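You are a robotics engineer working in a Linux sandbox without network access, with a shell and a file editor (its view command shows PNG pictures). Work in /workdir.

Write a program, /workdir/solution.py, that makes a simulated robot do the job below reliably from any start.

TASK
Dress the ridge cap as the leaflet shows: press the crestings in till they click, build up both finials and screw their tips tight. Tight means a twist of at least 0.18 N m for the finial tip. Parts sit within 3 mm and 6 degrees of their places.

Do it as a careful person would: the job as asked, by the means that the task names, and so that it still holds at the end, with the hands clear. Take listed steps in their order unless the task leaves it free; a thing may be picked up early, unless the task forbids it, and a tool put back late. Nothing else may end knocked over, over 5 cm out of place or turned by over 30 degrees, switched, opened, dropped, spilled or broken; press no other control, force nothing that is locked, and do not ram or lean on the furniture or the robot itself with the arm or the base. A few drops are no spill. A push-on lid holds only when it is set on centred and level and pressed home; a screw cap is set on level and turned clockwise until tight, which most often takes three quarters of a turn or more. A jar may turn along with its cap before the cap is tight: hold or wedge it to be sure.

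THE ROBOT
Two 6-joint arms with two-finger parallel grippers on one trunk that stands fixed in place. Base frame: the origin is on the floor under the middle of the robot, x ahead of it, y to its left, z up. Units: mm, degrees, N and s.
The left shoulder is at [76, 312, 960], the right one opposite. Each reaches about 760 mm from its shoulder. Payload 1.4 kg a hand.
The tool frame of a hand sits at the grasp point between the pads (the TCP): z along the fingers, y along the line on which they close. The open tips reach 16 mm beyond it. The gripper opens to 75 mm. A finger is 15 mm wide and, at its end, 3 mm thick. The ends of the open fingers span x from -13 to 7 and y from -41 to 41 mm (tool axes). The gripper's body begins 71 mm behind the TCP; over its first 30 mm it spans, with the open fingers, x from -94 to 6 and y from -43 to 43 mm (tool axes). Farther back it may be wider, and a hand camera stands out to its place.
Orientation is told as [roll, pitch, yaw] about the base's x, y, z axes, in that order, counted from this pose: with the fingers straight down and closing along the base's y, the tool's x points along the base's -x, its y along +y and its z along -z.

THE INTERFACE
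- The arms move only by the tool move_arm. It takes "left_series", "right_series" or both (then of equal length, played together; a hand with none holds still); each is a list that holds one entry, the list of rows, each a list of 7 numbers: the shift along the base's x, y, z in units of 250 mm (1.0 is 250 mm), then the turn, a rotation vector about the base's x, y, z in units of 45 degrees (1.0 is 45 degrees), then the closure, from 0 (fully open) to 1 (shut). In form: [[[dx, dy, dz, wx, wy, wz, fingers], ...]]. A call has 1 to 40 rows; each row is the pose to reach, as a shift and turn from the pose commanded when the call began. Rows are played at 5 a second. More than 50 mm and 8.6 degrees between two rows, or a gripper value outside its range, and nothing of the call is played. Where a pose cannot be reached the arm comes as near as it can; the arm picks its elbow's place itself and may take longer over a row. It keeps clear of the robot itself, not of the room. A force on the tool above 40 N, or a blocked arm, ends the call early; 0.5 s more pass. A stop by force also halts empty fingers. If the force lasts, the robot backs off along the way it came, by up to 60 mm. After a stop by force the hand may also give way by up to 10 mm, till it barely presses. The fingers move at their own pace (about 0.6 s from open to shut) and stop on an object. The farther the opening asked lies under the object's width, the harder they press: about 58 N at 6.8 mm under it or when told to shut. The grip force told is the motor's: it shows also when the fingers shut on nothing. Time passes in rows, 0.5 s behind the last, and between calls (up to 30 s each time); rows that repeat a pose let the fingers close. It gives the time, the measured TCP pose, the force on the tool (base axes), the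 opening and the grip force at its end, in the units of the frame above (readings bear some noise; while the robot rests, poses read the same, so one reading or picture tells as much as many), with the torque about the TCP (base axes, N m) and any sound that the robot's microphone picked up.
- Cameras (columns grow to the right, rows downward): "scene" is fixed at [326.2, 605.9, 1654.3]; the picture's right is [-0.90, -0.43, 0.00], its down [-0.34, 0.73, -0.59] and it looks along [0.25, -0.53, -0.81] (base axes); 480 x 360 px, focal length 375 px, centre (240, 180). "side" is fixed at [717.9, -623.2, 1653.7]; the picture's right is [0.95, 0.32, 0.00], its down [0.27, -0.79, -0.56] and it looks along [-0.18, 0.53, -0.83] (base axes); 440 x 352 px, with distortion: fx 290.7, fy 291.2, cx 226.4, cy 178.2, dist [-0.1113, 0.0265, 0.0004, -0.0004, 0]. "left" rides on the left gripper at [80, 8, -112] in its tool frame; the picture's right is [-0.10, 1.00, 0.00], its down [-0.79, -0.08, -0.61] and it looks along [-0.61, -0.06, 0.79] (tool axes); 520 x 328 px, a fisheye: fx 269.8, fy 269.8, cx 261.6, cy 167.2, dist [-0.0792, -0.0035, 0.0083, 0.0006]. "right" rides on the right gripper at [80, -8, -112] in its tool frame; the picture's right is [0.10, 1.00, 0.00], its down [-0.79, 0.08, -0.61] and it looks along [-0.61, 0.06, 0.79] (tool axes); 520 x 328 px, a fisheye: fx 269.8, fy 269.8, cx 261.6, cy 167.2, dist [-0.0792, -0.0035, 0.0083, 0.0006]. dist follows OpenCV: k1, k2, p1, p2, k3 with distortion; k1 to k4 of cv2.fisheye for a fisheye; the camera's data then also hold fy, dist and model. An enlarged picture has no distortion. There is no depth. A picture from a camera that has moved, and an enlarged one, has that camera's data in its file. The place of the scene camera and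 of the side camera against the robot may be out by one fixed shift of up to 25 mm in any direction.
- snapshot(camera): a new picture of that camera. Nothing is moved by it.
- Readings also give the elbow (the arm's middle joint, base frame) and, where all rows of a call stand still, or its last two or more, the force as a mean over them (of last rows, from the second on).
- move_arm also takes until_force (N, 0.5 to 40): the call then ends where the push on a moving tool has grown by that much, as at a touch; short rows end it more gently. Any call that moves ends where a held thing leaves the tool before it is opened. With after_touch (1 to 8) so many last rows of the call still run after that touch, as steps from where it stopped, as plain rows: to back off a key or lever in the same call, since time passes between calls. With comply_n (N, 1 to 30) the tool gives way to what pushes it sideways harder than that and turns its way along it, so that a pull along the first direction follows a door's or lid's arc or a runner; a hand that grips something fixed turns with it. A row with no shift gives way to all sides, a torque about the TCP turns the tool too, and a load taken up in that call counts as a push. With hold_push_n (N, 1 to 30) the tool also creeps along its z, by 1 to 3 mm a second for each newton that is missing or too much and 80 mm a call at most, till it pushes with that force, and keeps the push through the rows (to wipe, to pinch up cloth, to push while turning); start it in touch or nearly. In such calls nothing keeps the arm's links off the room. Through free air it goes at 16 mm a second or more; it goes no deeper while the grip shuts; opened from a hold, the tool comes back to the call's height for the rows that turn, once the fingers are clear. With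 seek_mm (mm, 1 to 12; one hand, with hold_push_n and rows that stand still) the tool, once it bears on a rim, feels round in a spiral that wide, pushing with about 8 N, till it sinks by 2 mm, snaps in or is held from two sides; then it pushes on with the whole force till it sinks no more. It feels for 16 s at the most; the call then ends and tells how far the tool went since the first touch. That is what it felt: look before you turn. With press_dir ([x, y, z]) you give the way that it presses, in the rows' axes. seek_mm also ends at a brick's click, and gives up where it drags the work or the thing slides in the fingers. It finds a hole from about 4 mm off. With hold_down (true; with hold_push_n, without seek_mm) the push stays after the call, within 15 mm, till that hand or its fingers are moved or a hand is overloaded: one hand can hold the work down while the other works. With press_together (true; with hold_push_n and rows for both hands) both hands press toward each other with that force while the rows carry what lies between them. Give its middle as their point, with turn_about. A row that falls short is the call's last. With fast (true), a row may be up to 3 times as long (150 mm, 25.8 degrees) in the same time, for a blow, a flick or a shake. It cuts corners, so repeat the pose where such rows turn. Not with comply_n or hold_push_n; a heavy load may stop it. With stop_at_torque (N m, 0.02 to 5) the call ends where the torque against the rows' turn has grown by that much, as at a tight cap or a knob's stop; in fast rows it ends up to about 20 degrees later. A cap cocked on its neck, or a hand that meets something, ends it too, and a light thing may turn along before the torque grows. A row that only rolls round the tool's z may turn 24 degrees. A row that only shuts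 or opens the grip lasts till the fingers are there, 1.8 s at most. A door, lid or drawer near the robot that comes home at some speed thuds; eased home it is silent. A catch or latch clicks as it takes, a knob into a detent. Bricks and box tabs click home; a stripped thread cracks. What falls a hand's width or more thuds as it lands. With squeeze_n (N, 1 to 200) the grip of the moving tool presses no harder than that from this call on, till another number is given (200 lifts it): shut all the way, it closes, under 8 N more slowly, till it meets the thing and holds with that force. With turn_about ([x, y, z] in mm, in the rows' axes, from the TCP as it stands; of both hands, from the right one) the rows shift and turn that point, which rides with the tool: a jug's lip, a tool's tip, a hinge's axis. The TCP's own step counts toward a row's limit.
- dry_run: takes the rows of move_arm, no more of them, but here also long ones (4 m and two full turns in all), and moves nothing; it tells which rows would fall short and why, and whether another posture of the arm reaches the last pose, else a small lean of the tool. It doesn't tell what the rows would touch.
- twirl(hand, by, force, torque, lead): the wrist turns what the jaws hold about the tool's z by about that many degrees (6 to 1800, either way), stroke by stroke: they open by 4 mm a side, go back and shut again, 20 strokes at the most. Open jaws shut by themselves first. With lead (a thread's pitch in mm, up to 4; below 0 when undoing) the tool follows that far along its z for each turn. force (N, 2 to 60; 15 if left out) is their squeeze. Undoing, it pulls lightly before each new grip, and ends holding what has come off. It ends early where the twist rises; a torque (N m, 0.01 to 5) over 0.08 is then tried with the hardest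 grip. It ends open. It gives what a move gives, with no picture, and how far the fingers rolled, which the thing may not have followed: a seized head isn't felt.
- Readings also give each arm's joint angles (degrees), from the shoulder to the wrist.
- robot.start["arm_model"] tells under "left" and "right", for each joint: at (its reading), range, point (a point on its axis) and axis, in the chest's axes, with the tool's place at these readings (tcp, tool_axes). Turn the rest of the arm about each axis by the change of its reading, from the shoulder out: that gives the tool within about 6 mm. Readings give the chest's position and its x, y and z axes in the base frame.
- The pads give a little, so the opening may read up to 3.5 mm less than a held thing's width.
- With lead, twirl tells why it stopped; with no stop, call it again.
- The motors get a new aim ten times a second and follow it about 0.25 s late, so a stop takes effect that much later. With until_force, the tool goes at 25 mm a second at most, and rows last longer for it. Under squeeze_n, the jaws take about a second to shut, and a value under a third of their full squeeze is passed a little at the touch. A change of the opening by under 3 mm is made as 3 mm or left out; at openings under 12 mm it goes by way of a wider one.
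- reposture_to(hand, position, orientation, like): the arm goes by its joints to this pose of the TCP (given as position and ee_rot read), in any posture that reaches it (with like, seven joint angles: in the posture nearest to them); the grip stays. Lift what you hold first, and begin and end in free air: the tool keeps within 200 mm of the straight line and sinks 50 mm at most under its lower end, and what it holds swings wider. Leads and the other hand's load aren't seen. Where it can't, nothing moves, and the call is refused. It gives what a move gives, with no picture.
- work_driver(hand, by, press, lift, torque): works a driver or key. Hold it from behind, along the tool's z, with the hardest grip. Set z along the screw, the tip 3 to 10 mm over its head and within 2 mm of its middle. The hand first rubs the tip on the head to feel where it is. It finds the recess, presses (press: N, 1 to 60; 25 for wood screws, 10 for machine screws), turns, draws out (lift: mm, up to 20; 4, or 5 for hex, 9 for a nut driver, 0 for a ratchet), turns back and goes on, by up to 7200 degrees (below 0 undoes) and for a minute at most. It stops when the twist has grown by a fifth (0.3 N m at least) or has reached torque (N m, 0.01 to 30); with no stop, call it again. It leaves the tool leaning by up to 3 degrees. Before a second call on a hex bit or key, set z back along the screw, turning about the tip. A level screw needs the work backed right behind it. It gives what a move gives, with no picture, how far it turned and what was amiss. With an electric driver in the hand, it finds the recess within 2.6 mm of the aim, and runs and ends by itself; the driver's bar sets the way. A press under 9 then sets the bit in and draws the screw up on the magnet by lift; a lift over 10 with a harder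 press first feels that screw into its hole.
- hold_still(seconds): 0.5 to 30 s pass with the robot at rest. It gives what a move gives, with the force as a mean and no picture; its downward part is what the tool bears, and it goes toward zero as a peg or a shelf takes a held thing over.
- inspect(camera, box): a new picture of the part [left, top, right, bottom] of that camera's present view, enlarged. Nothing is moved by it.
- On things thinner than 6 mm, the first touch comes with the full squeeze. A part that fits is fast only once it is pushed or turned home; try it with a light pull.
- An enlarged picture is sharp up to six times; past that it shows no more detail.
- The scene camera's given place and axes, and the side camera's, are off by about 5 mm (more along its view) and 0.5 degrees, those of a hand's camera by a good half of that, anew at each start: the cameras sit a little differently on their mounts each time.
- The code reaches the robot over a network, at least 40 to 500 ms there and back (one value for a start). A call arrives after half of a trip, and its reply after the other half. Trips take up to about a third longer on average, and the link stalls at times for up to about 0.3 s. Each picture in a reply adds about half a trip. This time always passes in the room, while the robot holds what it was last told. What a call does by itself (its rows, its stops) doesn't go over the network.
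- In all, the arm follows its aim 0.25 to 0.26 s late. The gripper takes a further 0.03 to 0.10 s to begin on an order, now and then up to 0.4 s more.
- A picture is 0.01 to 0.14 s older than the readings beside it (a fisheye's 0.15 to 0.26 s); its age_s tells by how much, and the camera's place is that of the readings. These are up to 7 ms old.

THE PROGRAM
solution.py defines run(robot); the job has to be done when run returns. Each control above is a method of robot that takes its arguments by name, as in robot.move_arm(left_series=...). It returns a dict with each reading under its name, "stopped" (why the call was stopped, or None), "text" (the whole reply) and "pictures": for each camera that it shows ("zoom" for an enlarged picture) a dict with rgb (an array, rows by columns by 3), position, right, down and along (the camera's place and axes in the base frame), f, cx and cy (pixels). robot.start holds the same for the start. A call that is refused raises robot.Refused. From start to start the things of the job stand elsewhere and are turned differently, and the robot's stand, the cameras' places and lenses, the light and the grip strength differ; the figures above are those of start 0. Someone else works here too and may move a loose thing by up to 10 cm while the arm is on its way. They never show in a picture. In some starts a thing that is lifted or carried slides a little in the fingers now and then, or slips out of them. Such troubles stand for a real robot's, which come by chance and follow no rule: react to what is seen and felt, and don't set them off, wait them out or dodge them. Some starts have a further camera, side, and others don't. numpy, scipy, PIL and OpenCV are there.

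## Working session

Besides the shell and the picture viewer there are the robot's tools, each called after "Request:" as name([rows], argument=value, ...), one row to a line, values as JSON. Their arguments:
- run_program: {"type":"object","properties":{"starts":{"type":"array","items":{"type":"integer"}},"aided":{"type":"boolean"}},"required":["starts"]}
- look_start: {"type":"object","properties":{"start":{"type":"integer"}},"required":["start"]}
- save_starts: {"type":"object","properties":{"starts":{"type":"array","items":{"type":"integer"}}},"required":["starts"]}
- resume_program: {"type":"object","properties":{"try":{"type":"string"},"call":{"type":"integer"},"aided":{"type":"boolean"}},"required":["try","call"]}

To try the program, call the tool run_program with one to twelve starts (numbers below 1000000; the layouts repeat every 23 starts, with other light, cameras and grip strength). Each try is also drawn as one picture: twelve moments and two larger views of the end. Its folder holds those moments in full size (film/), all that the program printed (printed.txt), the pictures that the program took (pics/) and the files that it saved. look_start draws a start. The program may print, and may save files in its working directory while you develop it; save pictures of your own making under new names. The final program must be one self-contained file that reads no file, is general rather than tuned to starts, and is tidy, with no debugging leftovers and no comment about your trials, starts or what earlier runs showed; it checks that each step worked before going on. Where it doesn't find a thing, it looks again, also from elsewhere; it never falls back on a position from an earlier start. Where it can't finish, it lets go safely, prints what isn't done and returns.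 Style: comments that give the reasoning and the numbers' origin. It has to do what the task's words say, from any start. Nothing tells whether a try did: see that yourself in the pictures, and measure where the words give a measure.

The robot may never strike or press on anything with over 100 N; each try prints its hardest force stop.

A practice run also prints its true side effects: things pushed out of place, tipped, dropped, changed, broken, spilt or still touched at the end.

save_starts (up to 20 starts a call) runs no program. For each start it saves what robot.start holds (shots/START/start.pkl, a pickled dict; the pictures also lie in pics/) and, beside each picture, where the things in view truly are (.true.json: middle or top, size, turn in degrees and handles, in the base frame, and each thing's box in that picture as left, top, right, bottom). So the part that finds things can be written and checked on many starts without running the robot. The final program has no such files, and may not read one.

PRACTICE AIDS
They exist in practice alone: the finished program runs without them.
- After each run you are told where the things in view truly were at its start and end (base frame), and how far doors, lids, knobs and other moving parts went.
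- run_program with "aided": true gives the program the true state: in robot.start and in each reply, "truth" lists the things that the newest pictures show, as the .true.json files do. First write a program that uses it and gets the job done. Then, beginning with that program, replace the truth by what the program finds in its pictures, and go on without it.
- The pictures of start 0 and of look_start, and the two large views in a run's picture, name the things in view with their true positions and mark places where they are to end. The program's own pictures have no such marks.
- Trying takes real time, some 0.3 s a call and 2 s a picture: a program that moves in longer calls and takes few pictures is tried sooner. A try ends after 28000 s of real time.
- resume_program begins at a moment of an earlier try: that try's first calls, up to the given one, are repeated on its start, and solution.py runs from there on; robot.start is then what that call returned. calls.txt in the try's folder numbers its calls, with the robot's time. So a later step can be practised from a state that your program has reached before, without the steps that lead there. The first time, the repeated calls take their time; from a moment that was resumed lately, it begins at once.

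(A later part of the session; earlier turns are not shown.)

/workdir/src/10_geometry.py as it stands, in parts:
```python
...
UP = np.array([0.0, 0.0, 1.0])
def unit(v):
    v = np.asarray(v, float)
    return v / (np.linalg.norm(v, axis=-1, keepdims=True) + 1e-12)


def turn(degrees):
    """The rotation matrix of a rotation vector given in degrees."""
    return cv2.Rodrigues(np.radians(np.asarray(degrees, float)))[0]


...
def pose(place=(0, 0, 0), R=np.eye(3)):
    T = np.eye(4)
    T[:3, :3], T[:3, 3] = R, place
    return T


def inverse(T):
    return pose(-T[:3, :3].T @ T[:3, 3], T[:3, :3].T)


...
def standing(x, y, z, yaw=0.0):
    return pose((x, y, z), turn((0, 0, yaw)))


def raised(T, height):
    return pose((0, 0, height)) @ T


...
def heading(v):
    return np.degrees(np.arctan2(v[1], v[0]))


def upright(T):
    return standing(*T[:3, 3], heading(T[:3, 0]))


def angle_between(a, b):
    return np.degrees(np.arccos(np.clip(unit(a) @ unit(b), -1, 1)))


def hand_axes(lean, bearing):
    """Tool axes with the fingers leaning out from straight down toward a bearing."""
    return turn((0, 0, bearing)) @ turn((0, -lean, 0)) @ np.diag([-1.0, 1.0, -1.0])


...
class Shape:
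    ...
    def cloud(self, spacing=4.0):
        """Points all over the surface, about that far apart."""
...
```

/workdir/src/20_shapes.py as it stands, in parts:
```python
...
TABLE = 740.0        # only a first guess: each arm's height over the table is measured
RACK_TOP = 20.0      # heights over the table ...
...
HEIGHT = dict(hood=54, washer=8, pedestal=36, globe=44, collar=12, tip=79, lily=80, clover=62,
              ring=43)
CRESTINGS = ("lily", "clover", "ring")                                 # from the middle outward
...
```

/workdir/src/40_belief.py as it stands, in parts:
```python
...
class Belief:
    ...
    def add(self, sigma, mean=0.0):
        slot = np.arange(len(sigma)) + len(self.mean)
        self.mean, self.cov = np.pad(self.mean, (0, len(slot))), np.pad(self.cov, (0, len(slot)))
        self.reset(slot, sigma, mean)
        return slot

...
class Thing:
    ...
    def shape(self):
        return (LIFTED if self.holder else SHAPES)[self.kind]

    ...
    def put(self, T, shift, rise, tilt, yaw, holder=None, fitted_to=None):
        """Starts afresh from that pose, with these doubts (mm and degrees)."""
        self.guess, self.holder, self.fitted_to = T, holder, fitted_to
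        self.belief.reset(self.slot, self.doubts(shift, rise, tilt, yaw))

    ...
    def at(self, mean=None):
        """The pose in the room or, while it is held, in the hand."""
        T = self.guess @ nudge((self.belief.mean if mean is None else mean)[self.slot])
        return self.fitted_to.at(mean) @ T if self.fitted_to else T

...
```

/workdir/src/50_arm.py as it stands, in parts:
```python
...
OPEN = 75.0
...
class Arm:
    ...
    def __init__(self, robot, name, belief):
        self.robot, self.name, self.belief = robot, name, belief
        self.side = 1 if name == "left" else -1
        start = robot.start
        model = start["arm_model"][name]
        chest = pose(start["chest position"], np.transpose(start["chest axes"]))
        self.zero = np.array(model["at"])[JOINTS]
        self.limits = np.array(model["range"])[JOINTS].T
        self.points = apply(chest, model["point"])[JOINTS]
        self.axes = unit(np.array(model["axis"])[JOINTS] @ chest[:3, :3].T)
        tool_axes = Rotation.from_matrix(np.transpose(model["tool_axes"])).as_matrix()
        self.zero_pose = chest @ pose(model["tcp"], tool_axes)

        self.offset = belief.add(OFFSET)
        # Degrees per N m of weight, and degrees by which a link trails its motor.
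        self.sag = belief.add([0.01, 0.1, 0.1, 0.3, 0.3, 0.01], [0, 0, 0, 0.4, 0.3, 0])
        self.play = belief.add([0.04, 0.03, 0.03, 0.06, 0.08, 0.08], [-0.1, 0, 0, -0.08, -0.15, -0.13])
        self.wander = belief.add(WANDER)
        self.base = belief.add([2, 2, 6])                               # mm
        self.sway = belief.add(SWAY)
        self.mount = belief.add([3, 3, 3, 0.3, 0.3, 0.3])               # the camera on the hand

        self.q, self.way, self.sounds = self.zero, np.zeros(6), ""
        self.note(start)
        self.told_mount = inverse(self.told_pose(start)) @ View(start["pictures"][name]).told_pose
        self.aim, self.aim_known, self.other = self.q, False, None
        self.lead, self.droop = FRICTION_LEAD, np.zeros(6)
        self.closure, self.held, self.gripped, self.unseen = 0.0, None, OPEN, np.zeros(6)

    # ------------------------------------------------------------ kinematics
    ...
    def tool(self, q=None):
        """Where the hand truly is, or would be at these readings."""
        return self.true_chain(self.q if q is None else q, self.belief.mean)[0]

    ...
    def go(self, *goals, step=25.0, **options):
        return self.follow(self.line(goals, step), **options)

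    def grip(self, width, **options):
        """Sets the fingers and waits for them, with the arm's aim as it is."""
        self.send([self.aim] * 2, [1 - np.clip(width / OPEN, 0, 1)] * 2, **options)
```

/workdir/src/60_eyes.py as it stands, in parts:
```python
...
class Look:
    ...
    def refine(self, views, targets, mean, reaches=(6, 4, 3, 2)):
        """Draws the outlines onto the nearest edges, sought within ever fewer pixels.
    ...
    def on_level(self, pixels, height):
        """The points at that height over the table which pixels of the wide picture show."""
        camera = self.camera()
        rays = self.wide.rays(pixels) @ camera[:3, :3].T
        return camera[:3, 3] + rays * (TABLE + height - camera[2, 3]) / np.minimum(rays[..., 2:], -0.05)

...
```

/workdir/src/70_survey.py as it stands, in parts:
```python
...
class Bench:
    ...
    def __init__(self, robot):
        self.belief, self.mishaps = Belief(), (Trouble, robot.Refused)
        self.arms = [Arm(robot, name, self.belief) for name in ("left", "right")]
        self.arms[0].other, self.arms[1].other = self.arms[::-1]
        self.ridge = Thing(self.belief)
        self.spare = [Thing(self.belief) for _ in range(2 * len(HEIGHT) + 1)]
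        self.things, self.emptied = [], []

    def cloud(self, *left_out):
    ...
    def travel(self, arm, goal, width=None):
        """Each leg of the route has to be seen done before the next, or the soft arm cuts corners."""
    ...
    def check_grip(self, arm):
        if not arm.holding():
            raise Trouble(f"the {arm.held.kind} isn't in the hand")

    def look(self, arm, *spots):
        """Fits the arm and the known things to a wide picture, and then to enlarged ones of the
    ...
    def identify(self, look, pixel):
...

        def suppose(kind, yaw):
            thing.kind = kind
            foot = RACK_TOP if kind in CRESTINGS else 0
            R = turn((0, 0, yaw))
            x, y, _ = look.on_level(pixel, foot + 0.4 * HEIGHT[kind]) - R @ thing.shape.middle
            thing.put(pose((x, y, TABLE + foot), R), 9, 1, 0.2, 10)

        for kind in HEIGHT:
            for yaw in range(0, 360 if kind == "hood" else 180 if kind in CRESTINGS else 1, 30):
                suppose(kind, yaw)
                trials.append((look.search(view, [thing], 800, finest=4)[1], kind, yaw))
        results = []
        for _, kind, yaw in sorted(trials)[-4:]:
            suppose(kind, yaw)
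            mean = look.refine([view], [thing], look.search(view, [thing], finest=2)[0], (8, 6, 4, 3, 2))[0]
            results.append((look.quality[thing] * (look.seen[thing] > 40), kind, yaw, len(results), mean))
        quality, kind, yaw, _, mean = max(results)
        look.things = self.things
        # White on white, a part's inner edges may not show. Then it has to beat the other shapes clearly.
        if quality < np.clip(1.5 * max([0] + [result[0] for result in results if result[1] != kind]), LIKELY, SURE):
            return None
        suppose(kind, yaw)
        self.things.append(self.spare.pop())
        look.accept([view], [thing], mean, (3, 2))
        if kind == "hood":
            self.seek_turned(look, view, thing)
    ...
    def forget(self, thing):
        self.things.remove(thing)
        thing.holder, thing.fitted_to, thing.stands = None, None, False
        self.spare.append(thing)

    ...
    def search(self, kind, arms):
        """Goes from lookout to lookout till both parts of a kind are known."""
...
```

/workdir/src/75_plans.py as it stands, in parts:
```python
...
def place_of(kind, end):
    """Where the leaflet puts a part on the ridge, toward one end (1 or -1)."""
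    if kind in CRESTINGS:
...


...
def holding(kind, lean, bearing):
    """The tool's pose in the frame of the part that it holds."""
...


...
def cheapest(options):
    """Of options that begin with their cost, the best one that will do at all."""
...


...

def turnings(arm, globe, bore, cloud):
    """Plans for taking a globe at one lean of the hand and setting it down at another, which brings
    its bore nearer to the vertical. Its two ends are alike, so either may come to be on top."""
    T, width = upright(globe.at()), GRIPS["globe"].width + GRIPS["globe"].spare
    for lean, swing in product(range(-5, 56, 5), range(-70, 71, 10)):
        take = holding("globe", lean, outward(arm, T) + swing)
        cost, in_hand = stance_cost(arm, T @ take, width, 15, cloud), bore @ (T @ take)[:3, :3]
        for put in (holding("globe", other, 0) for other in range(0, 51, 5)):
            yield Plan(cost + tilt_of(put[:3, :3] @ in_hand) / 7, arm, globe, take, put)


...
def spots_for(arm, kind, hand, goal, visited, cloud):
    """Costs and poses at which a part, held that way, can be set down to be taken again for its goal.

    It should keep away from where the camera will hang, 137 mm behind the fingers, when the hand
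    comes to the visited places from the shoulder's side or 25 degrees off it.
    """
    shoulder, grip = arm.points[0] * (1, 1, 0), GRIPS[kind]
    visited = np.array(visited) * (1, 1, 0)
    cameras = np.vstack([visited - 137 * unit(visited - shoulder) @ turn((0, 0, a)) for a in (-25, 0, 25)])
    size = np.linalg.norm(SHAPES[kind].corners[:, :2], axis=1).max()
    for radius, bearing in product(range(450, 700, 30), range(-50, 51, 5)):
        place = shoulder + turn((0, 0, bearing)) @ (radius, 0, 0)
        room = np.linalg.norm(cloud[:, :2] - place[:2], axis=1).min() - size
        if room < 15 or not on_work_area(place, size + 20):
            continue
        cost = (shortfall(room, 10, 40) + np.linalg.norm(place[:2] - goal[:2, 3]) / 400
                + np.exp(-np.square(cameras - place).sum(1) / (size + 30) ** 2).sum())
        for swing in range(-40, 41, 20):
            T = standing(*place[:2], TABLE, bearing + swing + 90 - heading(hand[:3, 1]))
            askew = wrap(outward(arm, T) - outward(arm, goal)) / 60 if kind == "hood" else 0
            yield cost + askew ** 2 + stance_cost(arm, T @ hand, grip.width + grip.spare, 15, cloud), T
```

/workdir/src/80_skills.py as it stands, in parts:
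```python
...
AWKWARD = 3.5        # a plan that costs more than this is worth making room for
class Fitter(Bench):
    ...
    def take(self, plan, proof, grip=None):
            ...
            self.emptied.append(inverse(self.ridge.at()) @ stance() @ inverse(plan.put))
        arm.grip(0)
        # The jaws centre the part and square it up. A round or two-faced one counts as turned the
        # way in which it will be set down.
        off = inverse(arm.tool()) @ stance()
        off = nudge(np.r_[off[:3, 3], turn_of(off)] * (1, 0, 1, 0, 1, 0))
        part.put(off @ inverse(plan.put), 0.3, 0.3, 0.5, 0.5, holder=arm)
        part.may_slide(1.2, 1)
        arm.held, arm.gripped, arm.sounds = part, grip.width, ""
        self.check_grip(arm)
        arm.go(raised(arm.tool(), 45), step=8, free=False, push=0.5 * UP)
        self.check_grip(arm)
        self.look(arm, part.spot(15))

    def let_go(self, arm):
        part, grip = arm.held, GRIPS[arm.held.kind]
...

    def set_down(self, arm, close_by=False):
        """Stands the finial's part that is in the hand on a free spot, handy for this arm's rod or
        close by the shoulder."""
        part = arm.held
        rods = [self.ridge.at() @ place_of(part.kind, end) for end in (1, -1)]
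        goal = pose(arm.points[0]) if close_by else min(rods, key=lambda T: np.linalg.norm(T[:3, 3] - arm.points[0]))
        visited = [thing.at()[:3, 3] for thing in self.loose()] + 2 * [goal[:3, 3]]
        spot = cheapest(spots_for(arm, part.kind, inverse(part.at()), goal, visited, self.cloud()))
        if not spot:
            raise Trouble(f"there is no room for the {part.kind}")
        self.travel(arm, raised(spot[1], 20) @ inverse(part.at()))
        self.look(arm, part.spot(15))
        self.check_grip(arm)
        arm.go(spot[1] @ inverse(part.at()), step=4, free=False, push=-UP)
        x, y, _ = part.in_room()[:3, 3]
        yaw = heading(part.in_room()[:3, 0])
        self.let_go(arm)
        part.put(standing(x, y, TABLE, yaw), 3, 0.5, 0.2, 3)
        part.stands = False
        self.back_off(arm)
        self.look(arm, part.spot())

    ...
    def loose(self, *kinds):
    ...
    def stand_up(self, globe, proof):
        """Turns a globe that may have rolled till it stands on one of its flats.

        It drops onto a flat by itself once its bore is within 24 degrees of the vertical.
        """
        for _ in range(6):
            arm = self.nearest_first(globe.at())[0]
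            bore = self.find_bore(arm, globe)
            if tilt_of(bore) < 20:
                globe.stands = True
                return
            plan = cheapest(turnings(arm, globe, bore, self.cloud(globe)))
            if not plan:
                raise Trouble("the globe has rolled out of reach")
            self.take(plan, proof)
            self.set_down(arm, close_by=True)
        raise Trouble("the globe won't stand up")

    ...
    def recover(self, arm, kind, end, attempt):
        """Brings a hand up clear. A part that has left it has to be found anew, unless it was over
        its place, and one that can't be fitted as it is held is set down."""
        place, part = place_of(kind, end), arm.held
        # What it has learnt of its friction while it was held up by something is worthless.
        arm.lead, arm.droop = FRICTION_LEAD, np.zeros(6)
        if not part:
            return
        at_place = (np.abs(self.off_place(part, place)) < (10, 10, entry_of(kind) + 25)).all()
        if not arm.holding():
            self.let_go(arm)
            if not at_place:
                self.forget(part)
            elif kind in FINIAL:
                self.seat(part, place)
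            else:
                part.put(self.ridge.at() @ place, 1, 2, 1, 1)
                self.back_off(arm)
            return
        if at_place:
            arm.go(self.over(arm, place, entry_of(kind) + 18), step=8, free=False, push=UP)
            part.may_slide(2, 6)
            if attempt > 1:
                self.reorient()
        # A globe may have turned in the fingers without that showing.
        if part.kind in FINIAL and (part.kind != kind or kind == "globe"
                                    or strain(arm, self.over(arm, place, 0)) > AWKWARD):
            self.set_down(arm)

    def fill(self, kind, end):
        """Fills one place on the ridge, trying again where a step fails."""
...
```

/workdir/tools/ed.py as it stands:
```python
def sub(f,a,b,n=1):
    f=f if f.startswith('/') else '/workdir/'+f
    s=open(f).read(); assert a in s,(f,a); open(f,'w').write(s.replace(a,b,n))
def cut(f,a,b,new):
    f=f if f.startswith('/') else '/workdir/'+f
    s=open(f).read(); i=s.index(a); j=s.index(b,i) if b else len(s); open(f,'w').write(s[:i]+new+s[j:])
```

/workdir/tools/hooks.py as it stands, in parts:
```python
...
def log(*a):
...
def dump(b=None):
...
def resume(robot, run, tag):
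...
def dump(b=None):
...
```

View /workdir/v/m.png

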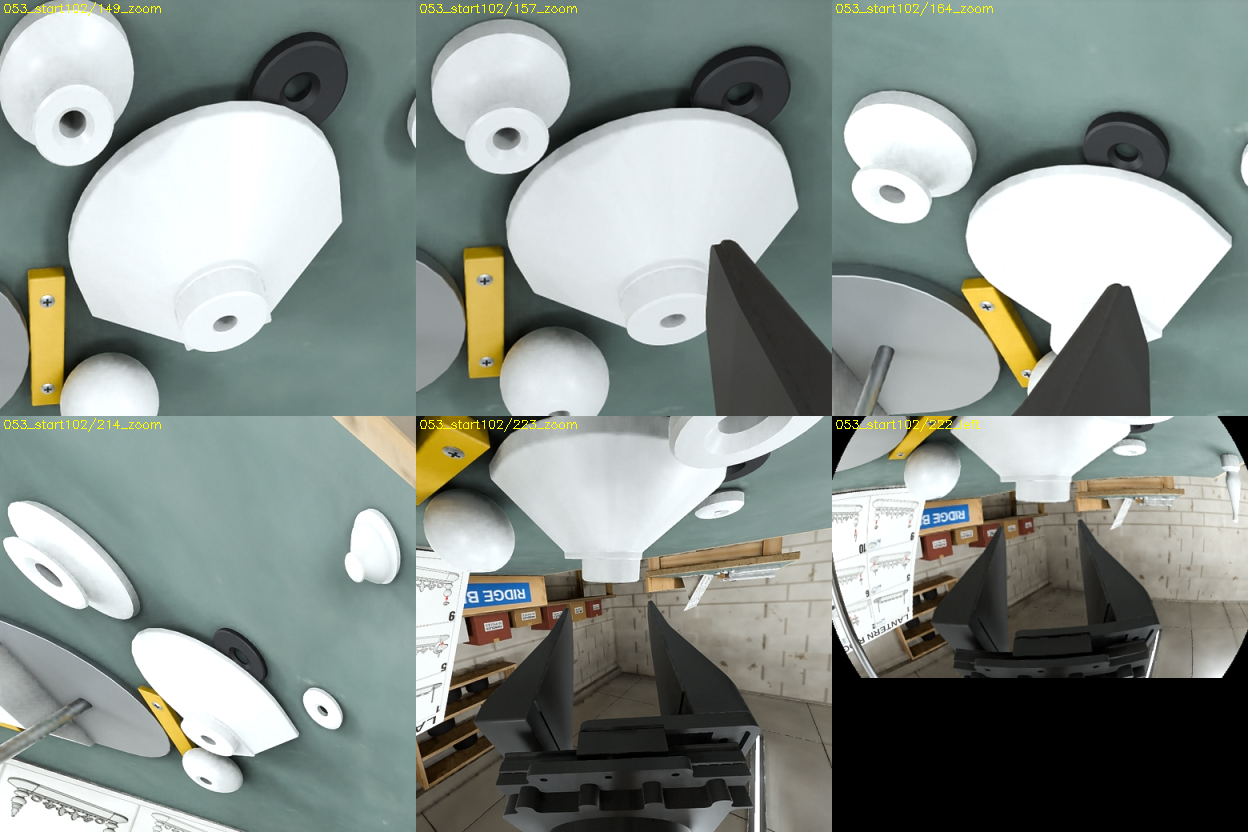

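```bash
cd /workdir; cat > /tmp/e4.py <<'E'
from ed import *
sub('src/10_geometry.py','''def upright(T):
    return standing(*T[:3, 3], heading(T[:3, 0]))


def angle_between(a, b):
    return np.degrees(np.arccos(np.clip(unit(a) @ unit(b), -1, 1)))
''','''def angle_between(a, b):
    return np.degrees(np.arccos(np.clip(unit(a) @ unit(b), -1, 1)))


def upright(T):
    """A part's pose without the slight tilt that is only noise. More means that it is propped up."""
    return standing(*T[:3, 3], heading(T[:3, 0])) if angle_between(T[:3, 2], UP) < 3 else T
''')
sub('src/70_survey.py','''        self.things, self.emptied = [], []
''','''        self.things, self.emptied, self.dropped = [], [], set()
''')
sub('src/70_survey.py','''        def suppose(kind, yaw):
            thing.kind = kind
            foot = RACK_TOP if kind in CRESTINGS else 0
            R = turn((0, 0, yaw))
            x, y, _ = look.on_level(pixel, foot + 0.4 * HEIGHT[kind]) - R @ thing.shape.middle
            thing.put(pose((x, y, TABLE + foot), R), 9, 1, 0.2, 10)
''','''        def suppose(kind, yaw, propped=False):
            thing.kind = kind
            foot = RACK_TOP if kind in CRESTINGS else 4 * propped
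            R = turn((0, 0, yaw))
            x, y, _ = look.on_level(pixel, foot + 0.4 * HEIGHT[kind]) - R @ thing.shape.middle
            thing.put(pose((x, y, TABLE + foot), R), 9, *((3, 7) if propped else (1, 0.2)), 10)
''')
sub('src/70_survey.py','''        results = []
        for _, kind, yaw in sorted(trials)[-4:]:
            suppose(kind, yaw)
            mean = look.refine([view], [thing], look.search(view, [thing], finest=2)[0], (8, 6, 4, 3, 2))[0]
            results.append((look.quality[thing] * (look.seen[thing] > 40), kind, yaw, len(results), mean))
        quality, kind, yaw, _, mean = max(results)
''','''        # A part that was dropped may lie propped on another. That freedom has to pay for itself.
        guesses = [(kind, yaw, False) for _, kind, yaw in sorted(trials)[-4:]]
        guesses += [(kind, yaw, True) for _, kind, yaw in sorted(trials) if kind in self.dropped - {"globe"}][-4:]
        results = []
        for kind, yaw, propped in guesses:
            suppose(kind, yaw, propped)
            mean = look.refine([view], [thing], look.search(view, [thing], finest=2)[0], (8, 6, 4, 3, 2))[0]
            results.append((look.quality[thing] * (look.seen[thing] > 40) - 0.1 * propped, kind, yaw, propped, mean))
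        quality, kind, yaw, propped, mean = max(results, key=lambda result: result[0])
''')
sub('src/70_survey.py','''        suppose(kind, yaw)
        self.things.append''','''        suppose(kind, yaw, propped)
        self.things.append''')
sub('src/80_skills.py','''            if not at_place:
                self.forget(part)
''','''            if not at_place:
                self.dropped.add(part.kind)
                self.forget(part)
''')
cut('src/80_skills.py','    def set_down(','        self.look(arm, part.spot(15))\n        self.check_grip(arm)\n        arm.go(spot','''    def spots(self, arm, part, hand, close_by):
        """Free spots for a finial's part, handy for this arm's rod or close by its shoulder."""
        shoulder = pose(arm.points[0])
        rods = [self.ridge.at() @ place_of(part.kind, end) for end in (1, -1)]
        goal = shoulder if close_by else min(rods, key=lambda T: np.linalg.norm((T - shoulder)[:3, 3]))
        visited = [thing.at()[:3, 3] for thing in self.loose()] + 2 * [goal[:3, 3]]
        return spots_for(arm, part.kind, hand, goal, visited, self.cloud(part))

    def set_down(self, arm, close_by=False):
        """Stands the finial's part that is in the hand on a free spot, or else where it came from."""
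        part = arm.held
        spot = cheapest(self.spots(arm, part, inverse(part.at()), close_by))

        def stance(rise):
            return raised(spot[1] @ inverse(part.at()) if spot else arm.taken_at, rise)

        self.travel(arm, stance(20))
''')
sub('src/80_skills.py','arm.go(spot[1] @ inverse(part.at()), step=4','arm.go(stance(0), step=4')
sub('src/80_skills.py','''arm.held, arm.gripped, arm.sounds = part, grip.width, ""''','''arm.held, arm.gripped, arm.taken_at, arm.sounds = part, grip.width, arm.tool(), ""''')
sub('src/50_arm.py','''        self.closure, self.held, self.gripped, self.unseen = 0.0, None, OPEN, np.zeros(6)
''','''        self.closure, self.unseen = 0.0, np.zeros(6)
        self.held, self.gripped, self.taken_at = None, OPEN, None
''')
sub('src/80_skills.py','''            plan = cheapest(turnings(arm, globe, bore, self.cloud(globe)))
''','''            puts = [put for put in (holding("globe", lean, 0) for lean in range(0, 51, 5))
                    if any(cost < AWKWARD for cost, _ in self.spots(arm, globe, put, True))]
            plan = cheapest(turnings(arm, globe, bore, puts, self.cloud(globe)))
''')
sub('src/75_plans.py','def turnings(arm, globe, bore, cloud):','def turnings(arm, globe, bore, puts, cloud):')
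sub('src/75_plans.py','''        for put in (holding("globe", other, 0) for other in range(0, 51, 5)):''','''        for put in puts:''')
sub('src/75_plans.py','product(range(450, 700, 30)','product(range(420, 700, 30)')
E
PYTHONPATH=tools python3 /tmp/e4.py; cat > tools/x11.py <<'E'
def run(robot):
    try:
        b = resume(robot, '053_start102', 'trouble120')
        for a in b.arms: b.recover(a, 'hood', 1, 1)
        for kind, end in (('hood', 1), ('washer', 1), ('pedestal', 1), ('globe', 1)): b.fill(kind, end)
    except Exception: log(traceback.format_exc())
    finally: dump()
E
./build.sh tools/x11.py
```

```text
(no output)
```

Request:
resume_program(try="053_start102", call=120, aided=true)

```text
start 102: the program ran to its end; ended at 550 s after 295 calls; force stops 0; side effects: ridge hood0 is still touched; picture: runs/054_start102/film.png
truly, at the start (base frame, mm): end hood middle [691.0, 341.0, 767.0], turned 102.0 degrees; weather washer middle [561.0, 283.0, 744.0], turned 85.0 degrees; finial pedestal middle [549.0, 197.0, 758.0], turned 94.0 degrees; finial globe middle [701.0, 249.0, 762.0], turned 94.0 degrees; finial collar middle [574.0, 345.0, 746.0], turned 93.0 degrees; end hood middle [676.0, -413.0, 767.0], turned -119.0 degrees; weather washer middle [589.0, -522.0, 744.0], turned -114.0 degrees; finial pedestal middle [455.0, -407.0, 758.0], turned -67.0 degrees; finial globe middle [531.0, -325.0, 762.0], turned -101.0 degrees; finial collar middle [450.0, -263.0, 746.0], turned -72.0 degrees; lily cresting middle [458.0, 60.0, 793.0], turned -93.0 degrees; clover cresting middle [454.0, -12.0, 783.0], turned -93.0 degrees; ring cresting middle [463.0, 132.0, 774.0], turned -93.0 degrees; finial tip middle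 [445.0, 396.0, 779.0], turned -127.0 degrees; lily cresting middle [543.0, -247.0, 793.0], turned -86.0 degrees; clover cresting middle [533.0, -104.0, 783.0], turned -86.0 degrees
truly, at the end (base frame, mm): end hood middle [669.0, 143.0, 816.0], turned 99.0 degrees; weather washer middle [560.0, 283.0, 744.0], turned 85.0 degrees; finial pedestal middle [549.0, 197.0, 758.0], turned 94.0 degrees; finial globe middle [696.0, 219.0, 762.0], turned 148.0 degrees; finial collar middle [574.0, 345.0, 746.0], turned 93.0 degrees; end hood middle [676.0, -413.0, 767.0], turned -119.0 degrees; weather washer middle [589.0, -522.0, 744.0], turned -114.0 degrees; finial pedestal middle [455.0, -407.0, 758.0], turned -67.0 degrees; finial globe middle [531.0, -325.0, 762.0], turned -101.0 degrees; finial collar middle [450.0, -263.0, 746.0], turned -72.0 degrees; lily cresting middle [458.0, 60.0, 793.0], turned -93.0 degrees; clover cresting middle [454.0, -12.0, 783.0], turned -93.0 degrees; ring cresting middle [463.0, 132.0, 774.0], turned -93.0 degrees; finial tip middle [445.0, 396.0, 779.0], turned -127.0 degrees; lily cresting middle [543.0, -247.0, 793.0], turned -86.0 degrees; clover cresting middle [533.0, -104.0, 783.0], turned -86.0 degrees
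Trying again: the hood sticks on its rod.
Trying again: the hood sticks on its rod.
Trying again: the hood sticks on its rod.
Trying again: the hood sticks on its rod.
Trying again: the hood sticks on its rod.
```

```bash
cd /workdir; grep -v -E "  fit|settle|MOVED" runs/054_start102/log.txt | cut -c1-190 | head -60
```

```text
[120 73s] CHECKPOINT trouble120 120
[121 73s]   sync left True
[128 81s]   ident ('hood', array([603., 244., 743.]), '0.12') [596. 235. 765.]
[129 83s]   ident None [850. 225. 765.]
[131 93s] PLAN hood left 1.58 lean 67.5 [602.86 244.39 743.23] bearing 60
[136 101s]   sight hood 0.74
[140 105s]   sight hood 0.69
[145 110s]   sight hood 0.71
[153 118s] INHAND hood [ 0.41 -0.08 -0.13] [-0.21  0.13 -7.3 ] q 0.80 w 32.6 TRUE [598.0, 252.0, 811.0] yaw -159.0 tilt 10 z [777.0, 846.0] err [-10.07  -8.95   0.14]
[153 118s] TAKEN hood w 32.6 in-hand off [ 0.17 -0.22 -0.03] [-0.31  0.29 -7.3 ] TRUE [598.0, 252.0, 811.0] yaw -159.0 tilt 10 z [777.0, 846.0] err [-10.07  -8.95   0.14]
[167 139s] LINED hood off [  0.77  -0.15 174.32] [ 0.5  -0.35  0.45] F [-0.9, 0.0, -1.6] w 32.6 J3 67 TRUE [670.0, 143.0, 949.0] yaw 92.0 tilt 0 z [922.0, 977.0] err [-11.66 -10.86  -0.26]
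[168 141s] ENTER hood off [  0.85  -0.12 160.55] [-0.09 -0.11  0.18] F [-0.5, -0.3, -0.1] w 32.6 J3 70 TRUE [669.0, 142.0, 937.0] yaw 91.0 tilt 1 z [909.0, 965.0] err [-10.9   -9.64  -2.09]
[172 147s] LINED hood off [ 1.15  0.7  51.93] [ 0.22 -0.6   0.2 ] F [-1.0, -0.3, -0.5] w 32.0 J3 80 TRUE [668.0, 143.0, 827.0] yaw 96.0 tilt 1 z [800.0, 855.0] err [-10.73 -10.4   -0.58]
[181 164s] TROUBLE Trying again: the hood sticks on its rod.
[181 164s] CHECKPOINT trouble181 181
[200 189s] LINED hood off [  0.51   0.95 173.59] [ 0.36 -0.52  0.02] F [1.1, 0.7, -1.8] w 31.6 J3 69 TRUE [666.0, 143.0, 949.0] yaw 99.0 tilt 0 z [921.0, 976.0] err [ -8.92 -11.09  -1.  ]
[201 191s] ENTER hood off [  1.16  -0.17 152.6 ] [0.69 0.03 0.07] F [1.6, 0.1, 0.7] w 31.3 J3 72 TRUE [667.0, 143.0, 929.0] yaw 99.0 tilt 1 z [901.0, 957.0] err [ -8.64 -10.18  -2.14]
[209 204s] LINED hood off [ 0.28  0.47 47.84] [ 0.47 -0.22  0.09] F [-0.2, -1.0, -1.1] w 31.3 J3 81 TRUE [666.0, 142.0, 823.0] yaw 99.0 tilt 1 z [795.0, 850.0] err [ -8.94 -10.09  -0.87]
[216 217s] TROUBLE Trying again: the hood sticks on its rod.
[216 217s] CHECKPOINT trouble216 216
[217 223s] REORIENT [654.38 -60.86 740.02]
[228 243s]   sync right True
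[238 261s] REORIENTED [654.52 -60.58 740.08]
[251 278s] INHAND hood [ 0.17  0.11 -0.04] [-0.04 -0.13 -3.93] q 0.75 w 30.9 TRUE [664.0, 144.0, 955.0] yaw 102.0 tilt 1 z [927.0, 983.0] err [ -6.1  -12.06  -0.49]
[258 285s] INHAND hood [-0.27 -0.2  -0.07] [ 0.38  0.42 11.61] q 0.70 w 30.9 TRUE [665.0, 144.0, 948.0] yaw 106.0 tilt 2 z [918.0, 977.0] err [ -9.47 -11.92  -1.83]
[263 290s] LINED hood off [ -0.29   0.41 177.57] [-0.78  1.24  0.7 ] F [-1.2, -1.6, -1.0] w 30.9 J3 67 TRUE [665.0, 144.0, 952.0] yaw 95.0 tilt 3 z [922.0, 982.0] err [ -8.97 -11.68  -0.66]
[264 292s] ENTER hood off [  0.35  -1.49 162.64] [-0.32  0.03  0.01] F [-5.4, 0.1, -1.3] w 30.9 J3 65 TRUE [669.0, 145.0, 938.0] yaw 94.0 tilt 1 z [910.0, 967.0] err [-10.66 -12.63  -1.25]
[268 300s] INHAND hood [ 0.52  0.31 -0.2 ] [-0.01 -0.35 -4.92] q 0.73 w 30.9 TRUE [668.0, 143.0, 826.0] yaw 94.0 tilt 2 z [798.0, 855.0] err [ -9.16 -11.55  -0.01]
[273 306s] LINED hood off [ 1.34 -1.08 49.27] [ 0.18 -0.34  0.1 ] F [0.5, -0.5, -1.3] w 30.9 J3 80 TRUE [667.0, 144.0, 824.0] yaw 99.0 tilt 1 z [796.0, 852.0] err [ -9.   -10.73  -0.5 ]
[279 316s] TROUBLE Trying again: the hood sticks on its rod.
[279 316s] CHECKPOINT trouble279 279
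[280 322s] REORIENT [654.44 -60.55 740.08]
[300 361s] REORIENTED [654.31 -60.05 740.11]
[313 378s] LINED hood off [  1.02  -0.4  176.72] [ 0.64 -0.41  0.82] F [-1.3, 0.2, -1.7] w 30.9 J3 71 TRUE [666.0, 144.0, 952.0] yaw 99.0 tilt 1 z [925.0, 980.0] err [ -8.97 -10.5   -1.15]
[314 380s] ENTER hood off [  0.84  -0.13 162.16] [-0.38 -0.38  0.22] F [0.1, 0.6, 1.0] w 30.9 J3 74 TRUE [665.0, 143.0, 939.0] yaw 99.0 tilt 1 z [910.0, 967.0] err [-8.55 -9.66 -2.72]
[318 388s] LINED hood off [-0.02 -0.39 55.32] [-0.04 -0.16 -0.01] F [1.1, -0.1, -0.7] w 30.9 J3 81 TRUE [666.0, 143.0, 831.0] yaw 99.0 tilt 2 z [802.0, 859.0] err [ -9.22 -10.46  -1.51]
[324 399s] TROUBLE Trying again: the hood sticks on its rod.
[324 399s] CHECKPOINT trouble324 324
[325 404s] REORIENT [654.19 -60.05 740.15]
[344 443s] REORIENTED [654.16 -60.01 740.18]
[353 455s] LINED hood off [ -0.19   0.69 177.42] [ 0.44 -0.26 -0.13] F [0.0, 0.7, -0.2] w 30.9 J3 73 TRUE [664.0, 144.0, 952.0] yaw 99.0 tilt 1 z [924.0, 980.0] err [ -8.53 -11.56  -0.46]
[354 457s] ENTER hood off [  0.55  -0.78 162.55] [-0.08  0.07  0.13] F [0.5, -0.5, 0.1] w 30.9 J3 76 TRUE [665.0, 143.0, 938.0] yaw 99.0 tilt 1 z [910.0, 966.0] err [-8.36 -9.68 -1.41]
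[358 464s] LINED hood off [-1.02 -0.73 54.14] [0.   0.03 0.03] F [-1.5, -0.5, -0.9] w 30.9 J3 83 TRUE [666.0, 143.0, 828.0] yaw 99.0 tilt 1 z [800.0, 857.0] err [ -9.46 -11.3    0.2 ]
[364 475s] TROUBLE Trying again: the hood sticks on its rod.
[364 475s] CHECKPOINT trouble364 364
[365 480s] REORIENT [654.08 -60.02 740.14]
[385 517s] REORIENTED [654.37 -60.09 740.16]
[404 536s] LINED hood off [  0.92  -0.35 177.7 ] [ 0.04 -0.29  0.26] F [0.8, -0.1, -1.1] w 30.9 J3 76 TRUE [666.0, 143.0, 953.0] yaw 100.0 tilt 2 z [924.0, 981.0] err [-9.36 -9.54 -1.13]
[405 537s] ENTER hood off [  0.35  -0.27 162.84] [-0.25  0.02  0.26] F [-0.5, 1.1, 0.7] w 30.9 J3 78 TRUE [667.0, 143.0, 939.0] yaw 100.0 tilt 2 z [910.0, 968.0] err [-10.59  -9.97  -2.06]
[409 544s] LINED hood off [ 0.08  0.69 55.16] [ 0.16 -0.02 -0.57] F [-1.2, -0.1, -0.4] w 30.9 J3 84 TRUE [666.0, 143.0, 830.0] yaw 99.0 tilt 2 z [802.0, 859.0] err [-10.05 -10.36  -0.65]
[415 553s] Traceback (most recent call last):
  File "solution.py", line 2265, in run
    for kind, end in (('hood', 1), ('washer', 1), ('pedestal', 1), ('globe', 1)): b.fill(kind, end)
                                                                                  ~~~~~~^^^^^^^^^^^
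  File "solution.py", line 2034, in fill
    return self.fit(kind, end, proof=FAINT if attempt else LIKELY)
           ~~~~~~~~^^^^^^^^^^^^^^^^^^^^^^^^^^^^^^^^^^^^^^^^^^^^^^^
  File "solution.py", line 2169, in g
    r = f(self, *a, **k)
  File "solution.py", line 1984, in fit
```

```bash
cd /workdir/runs/054_start102; grep -E "^\[(15[0-9]|16[0-9]|17[0-2]|20[0-9]|25[0-9]|26[0-3]) " log.txt | grep -E "fit" | sed -E 's/ (ridge|lily|clover|ring|tip|collar|globe|washer|pedestal):[0-9.]+\/[0-9]+//g' | cut -c1-160; python3 ../../tools/mont.py /workdir/v/m.png 3 0.8 o0153.jpg o0158.jpg o0172.jpg o0209.jpg o0258.jpg o0273.jpg
```

```text
[152 117s]   fit l [152] d [-0.17  0.21  0.54] [ 0.08  0.05 -0.01]
[152 117s]   fit l [152] d [-0.01 -0.    0.  ] [ 0.    0.01 -0.01] hood:0.67/169
[153 118s]   fit l [153] d [ 0.16 -0.08 -0.04] [ 0.03 -0.04  0.03] hood:0.70/171
[153 118s]   fit l [153] d [ 0. -0.  0.] [-0. -0.  0.] hood:0.80/175
[158 129s]   fit l [158] d [-0.64  0.21 -1.15] [0.1  0.19 0.05] hood:0.82/33
[158 130s]   fit l [158] d [-0. -0. -0.] [-0.  0.  0.] hood:0.78/173
[159 131s]   fit l [159] d [ 0.06 -0.21 -0.05] [-0.01 -0.02 -0.02] hood:0.85/34 hood:0.79/169
[162 134s]   fit l [162] d [-0.21  0.18 -0.06] [0.02 0.06 0.05] hood:0.83/33
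[162 134s]   fit l [162] d [ 0. -0. -0.] [-0.  0.  0.] hood:0.78/173
[163 135s]   fit l [163] d [-0.08  0.03  0.01] [0.   0.01 0.01] hood:0.76/276
[166 138s]   fit l [166] d [-0.14  0.24  0.01] [0.01 0.03 0.03] hood:0.77/34
[166 138s]   fit l [166] d [ 0. -0.  0.] [-0.  0.  0.] hood:0.84/171
[167 139s]   fit l [167] d [-0.09  0.15  0.05] [0.   0.   0.01] hood:0.77/276
[171 146s]   fit l [171] d [-0.05  1.07  0.24] [0.05 0.1  0.09] hood:0.95/17
[171 146s]   fit l [171] d [ 0. -0.  0.] [-0.  0.  0.] hood:0.78/173
[172 147s]   fit l [172] d [ 0.01  0.01 -0.2 ] [-0.02  0.02 -0.01] hood:0.89/24 hood:0.63/233
[200 189s]   fit l [200] d [-0.08  0.03  0.26] [ 0.02 -0.02  0.  ] hood:0.76/279
[204 198s]   fit l [204] d [0.41 0.98 0.77] [-0.05  0.01  0.09] hood:0.86/16
[204 198s]   fit l [204] d [-0.  0. -0.] [ 0. -0. -0.] hood:0.81/173
[205 199s]   fit l [205] d [-0.04 -0.   -0.  ] [0.01 0.   0.01] hood:0.89/22 hood:0.66/227
[208 203s]   fit l [208] d [-0.32 -0.72  0.27] [-0.01 -0.01 -0.13] hood:0.85/16
[208 203s]   fit l [208] d [-0. -0.  0.] [ 0. -0. -0.] hood:0.80/171
[209 204s]   fit l [209] d [-0.05 -0.07  0.01] [0.02 0.03 0.01] hood:0.89/20 hood:0.62/226
[250 276s]   fit l [250] d [-0.08  0.15  0.15] [ 0.03 -0.02  0.03] hood:0.84/33
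[250 276s]   fit l [250] d [-0. -0. -0.] [ 0. -0. -0.] hood:0.75/169
[251 277s]   fit l [251] d [-0.02  0.01  0.11] [ 0.01 -0.01  0.  ] hood:0.66/284
[251 278s]   fit l [251] d [-0. -0.  0.] [ 0. -0. -0.] hood:0.75/283
[257 283s]   fit l [257] d [-0.35 -0.06 -0.92] [0.06 0.13 0.02] hood:0.86/34
[257 284s]   fit l [257] d [ 0. -0.  0.] [-0. -0.  0.] hood:0.66/173
[258 284s]   fit l [258] d [-0.03 -0.08  0.06] [ 0.01 -0.01  0.  ] hood:0.59/283
[258 285s]   fit l [258] d [-0.  0. -0.] [ 0.  0. -0.] hood:0.70/284
[262 289s]   fit l [262] d [-0.37 -0.39  0.46] [-0.04  0.05 -0.06] hood:0.72/36
[262 289s]   fit l [262] d [ 0. -0.  0.] [-0.  0.  0.] hood:0.72/168
[263 290s]   fit l [263] d [-0.08 -0.11  0.1 ] [ 0.01 -0.02 -0.  ] hood:0.76/282
```

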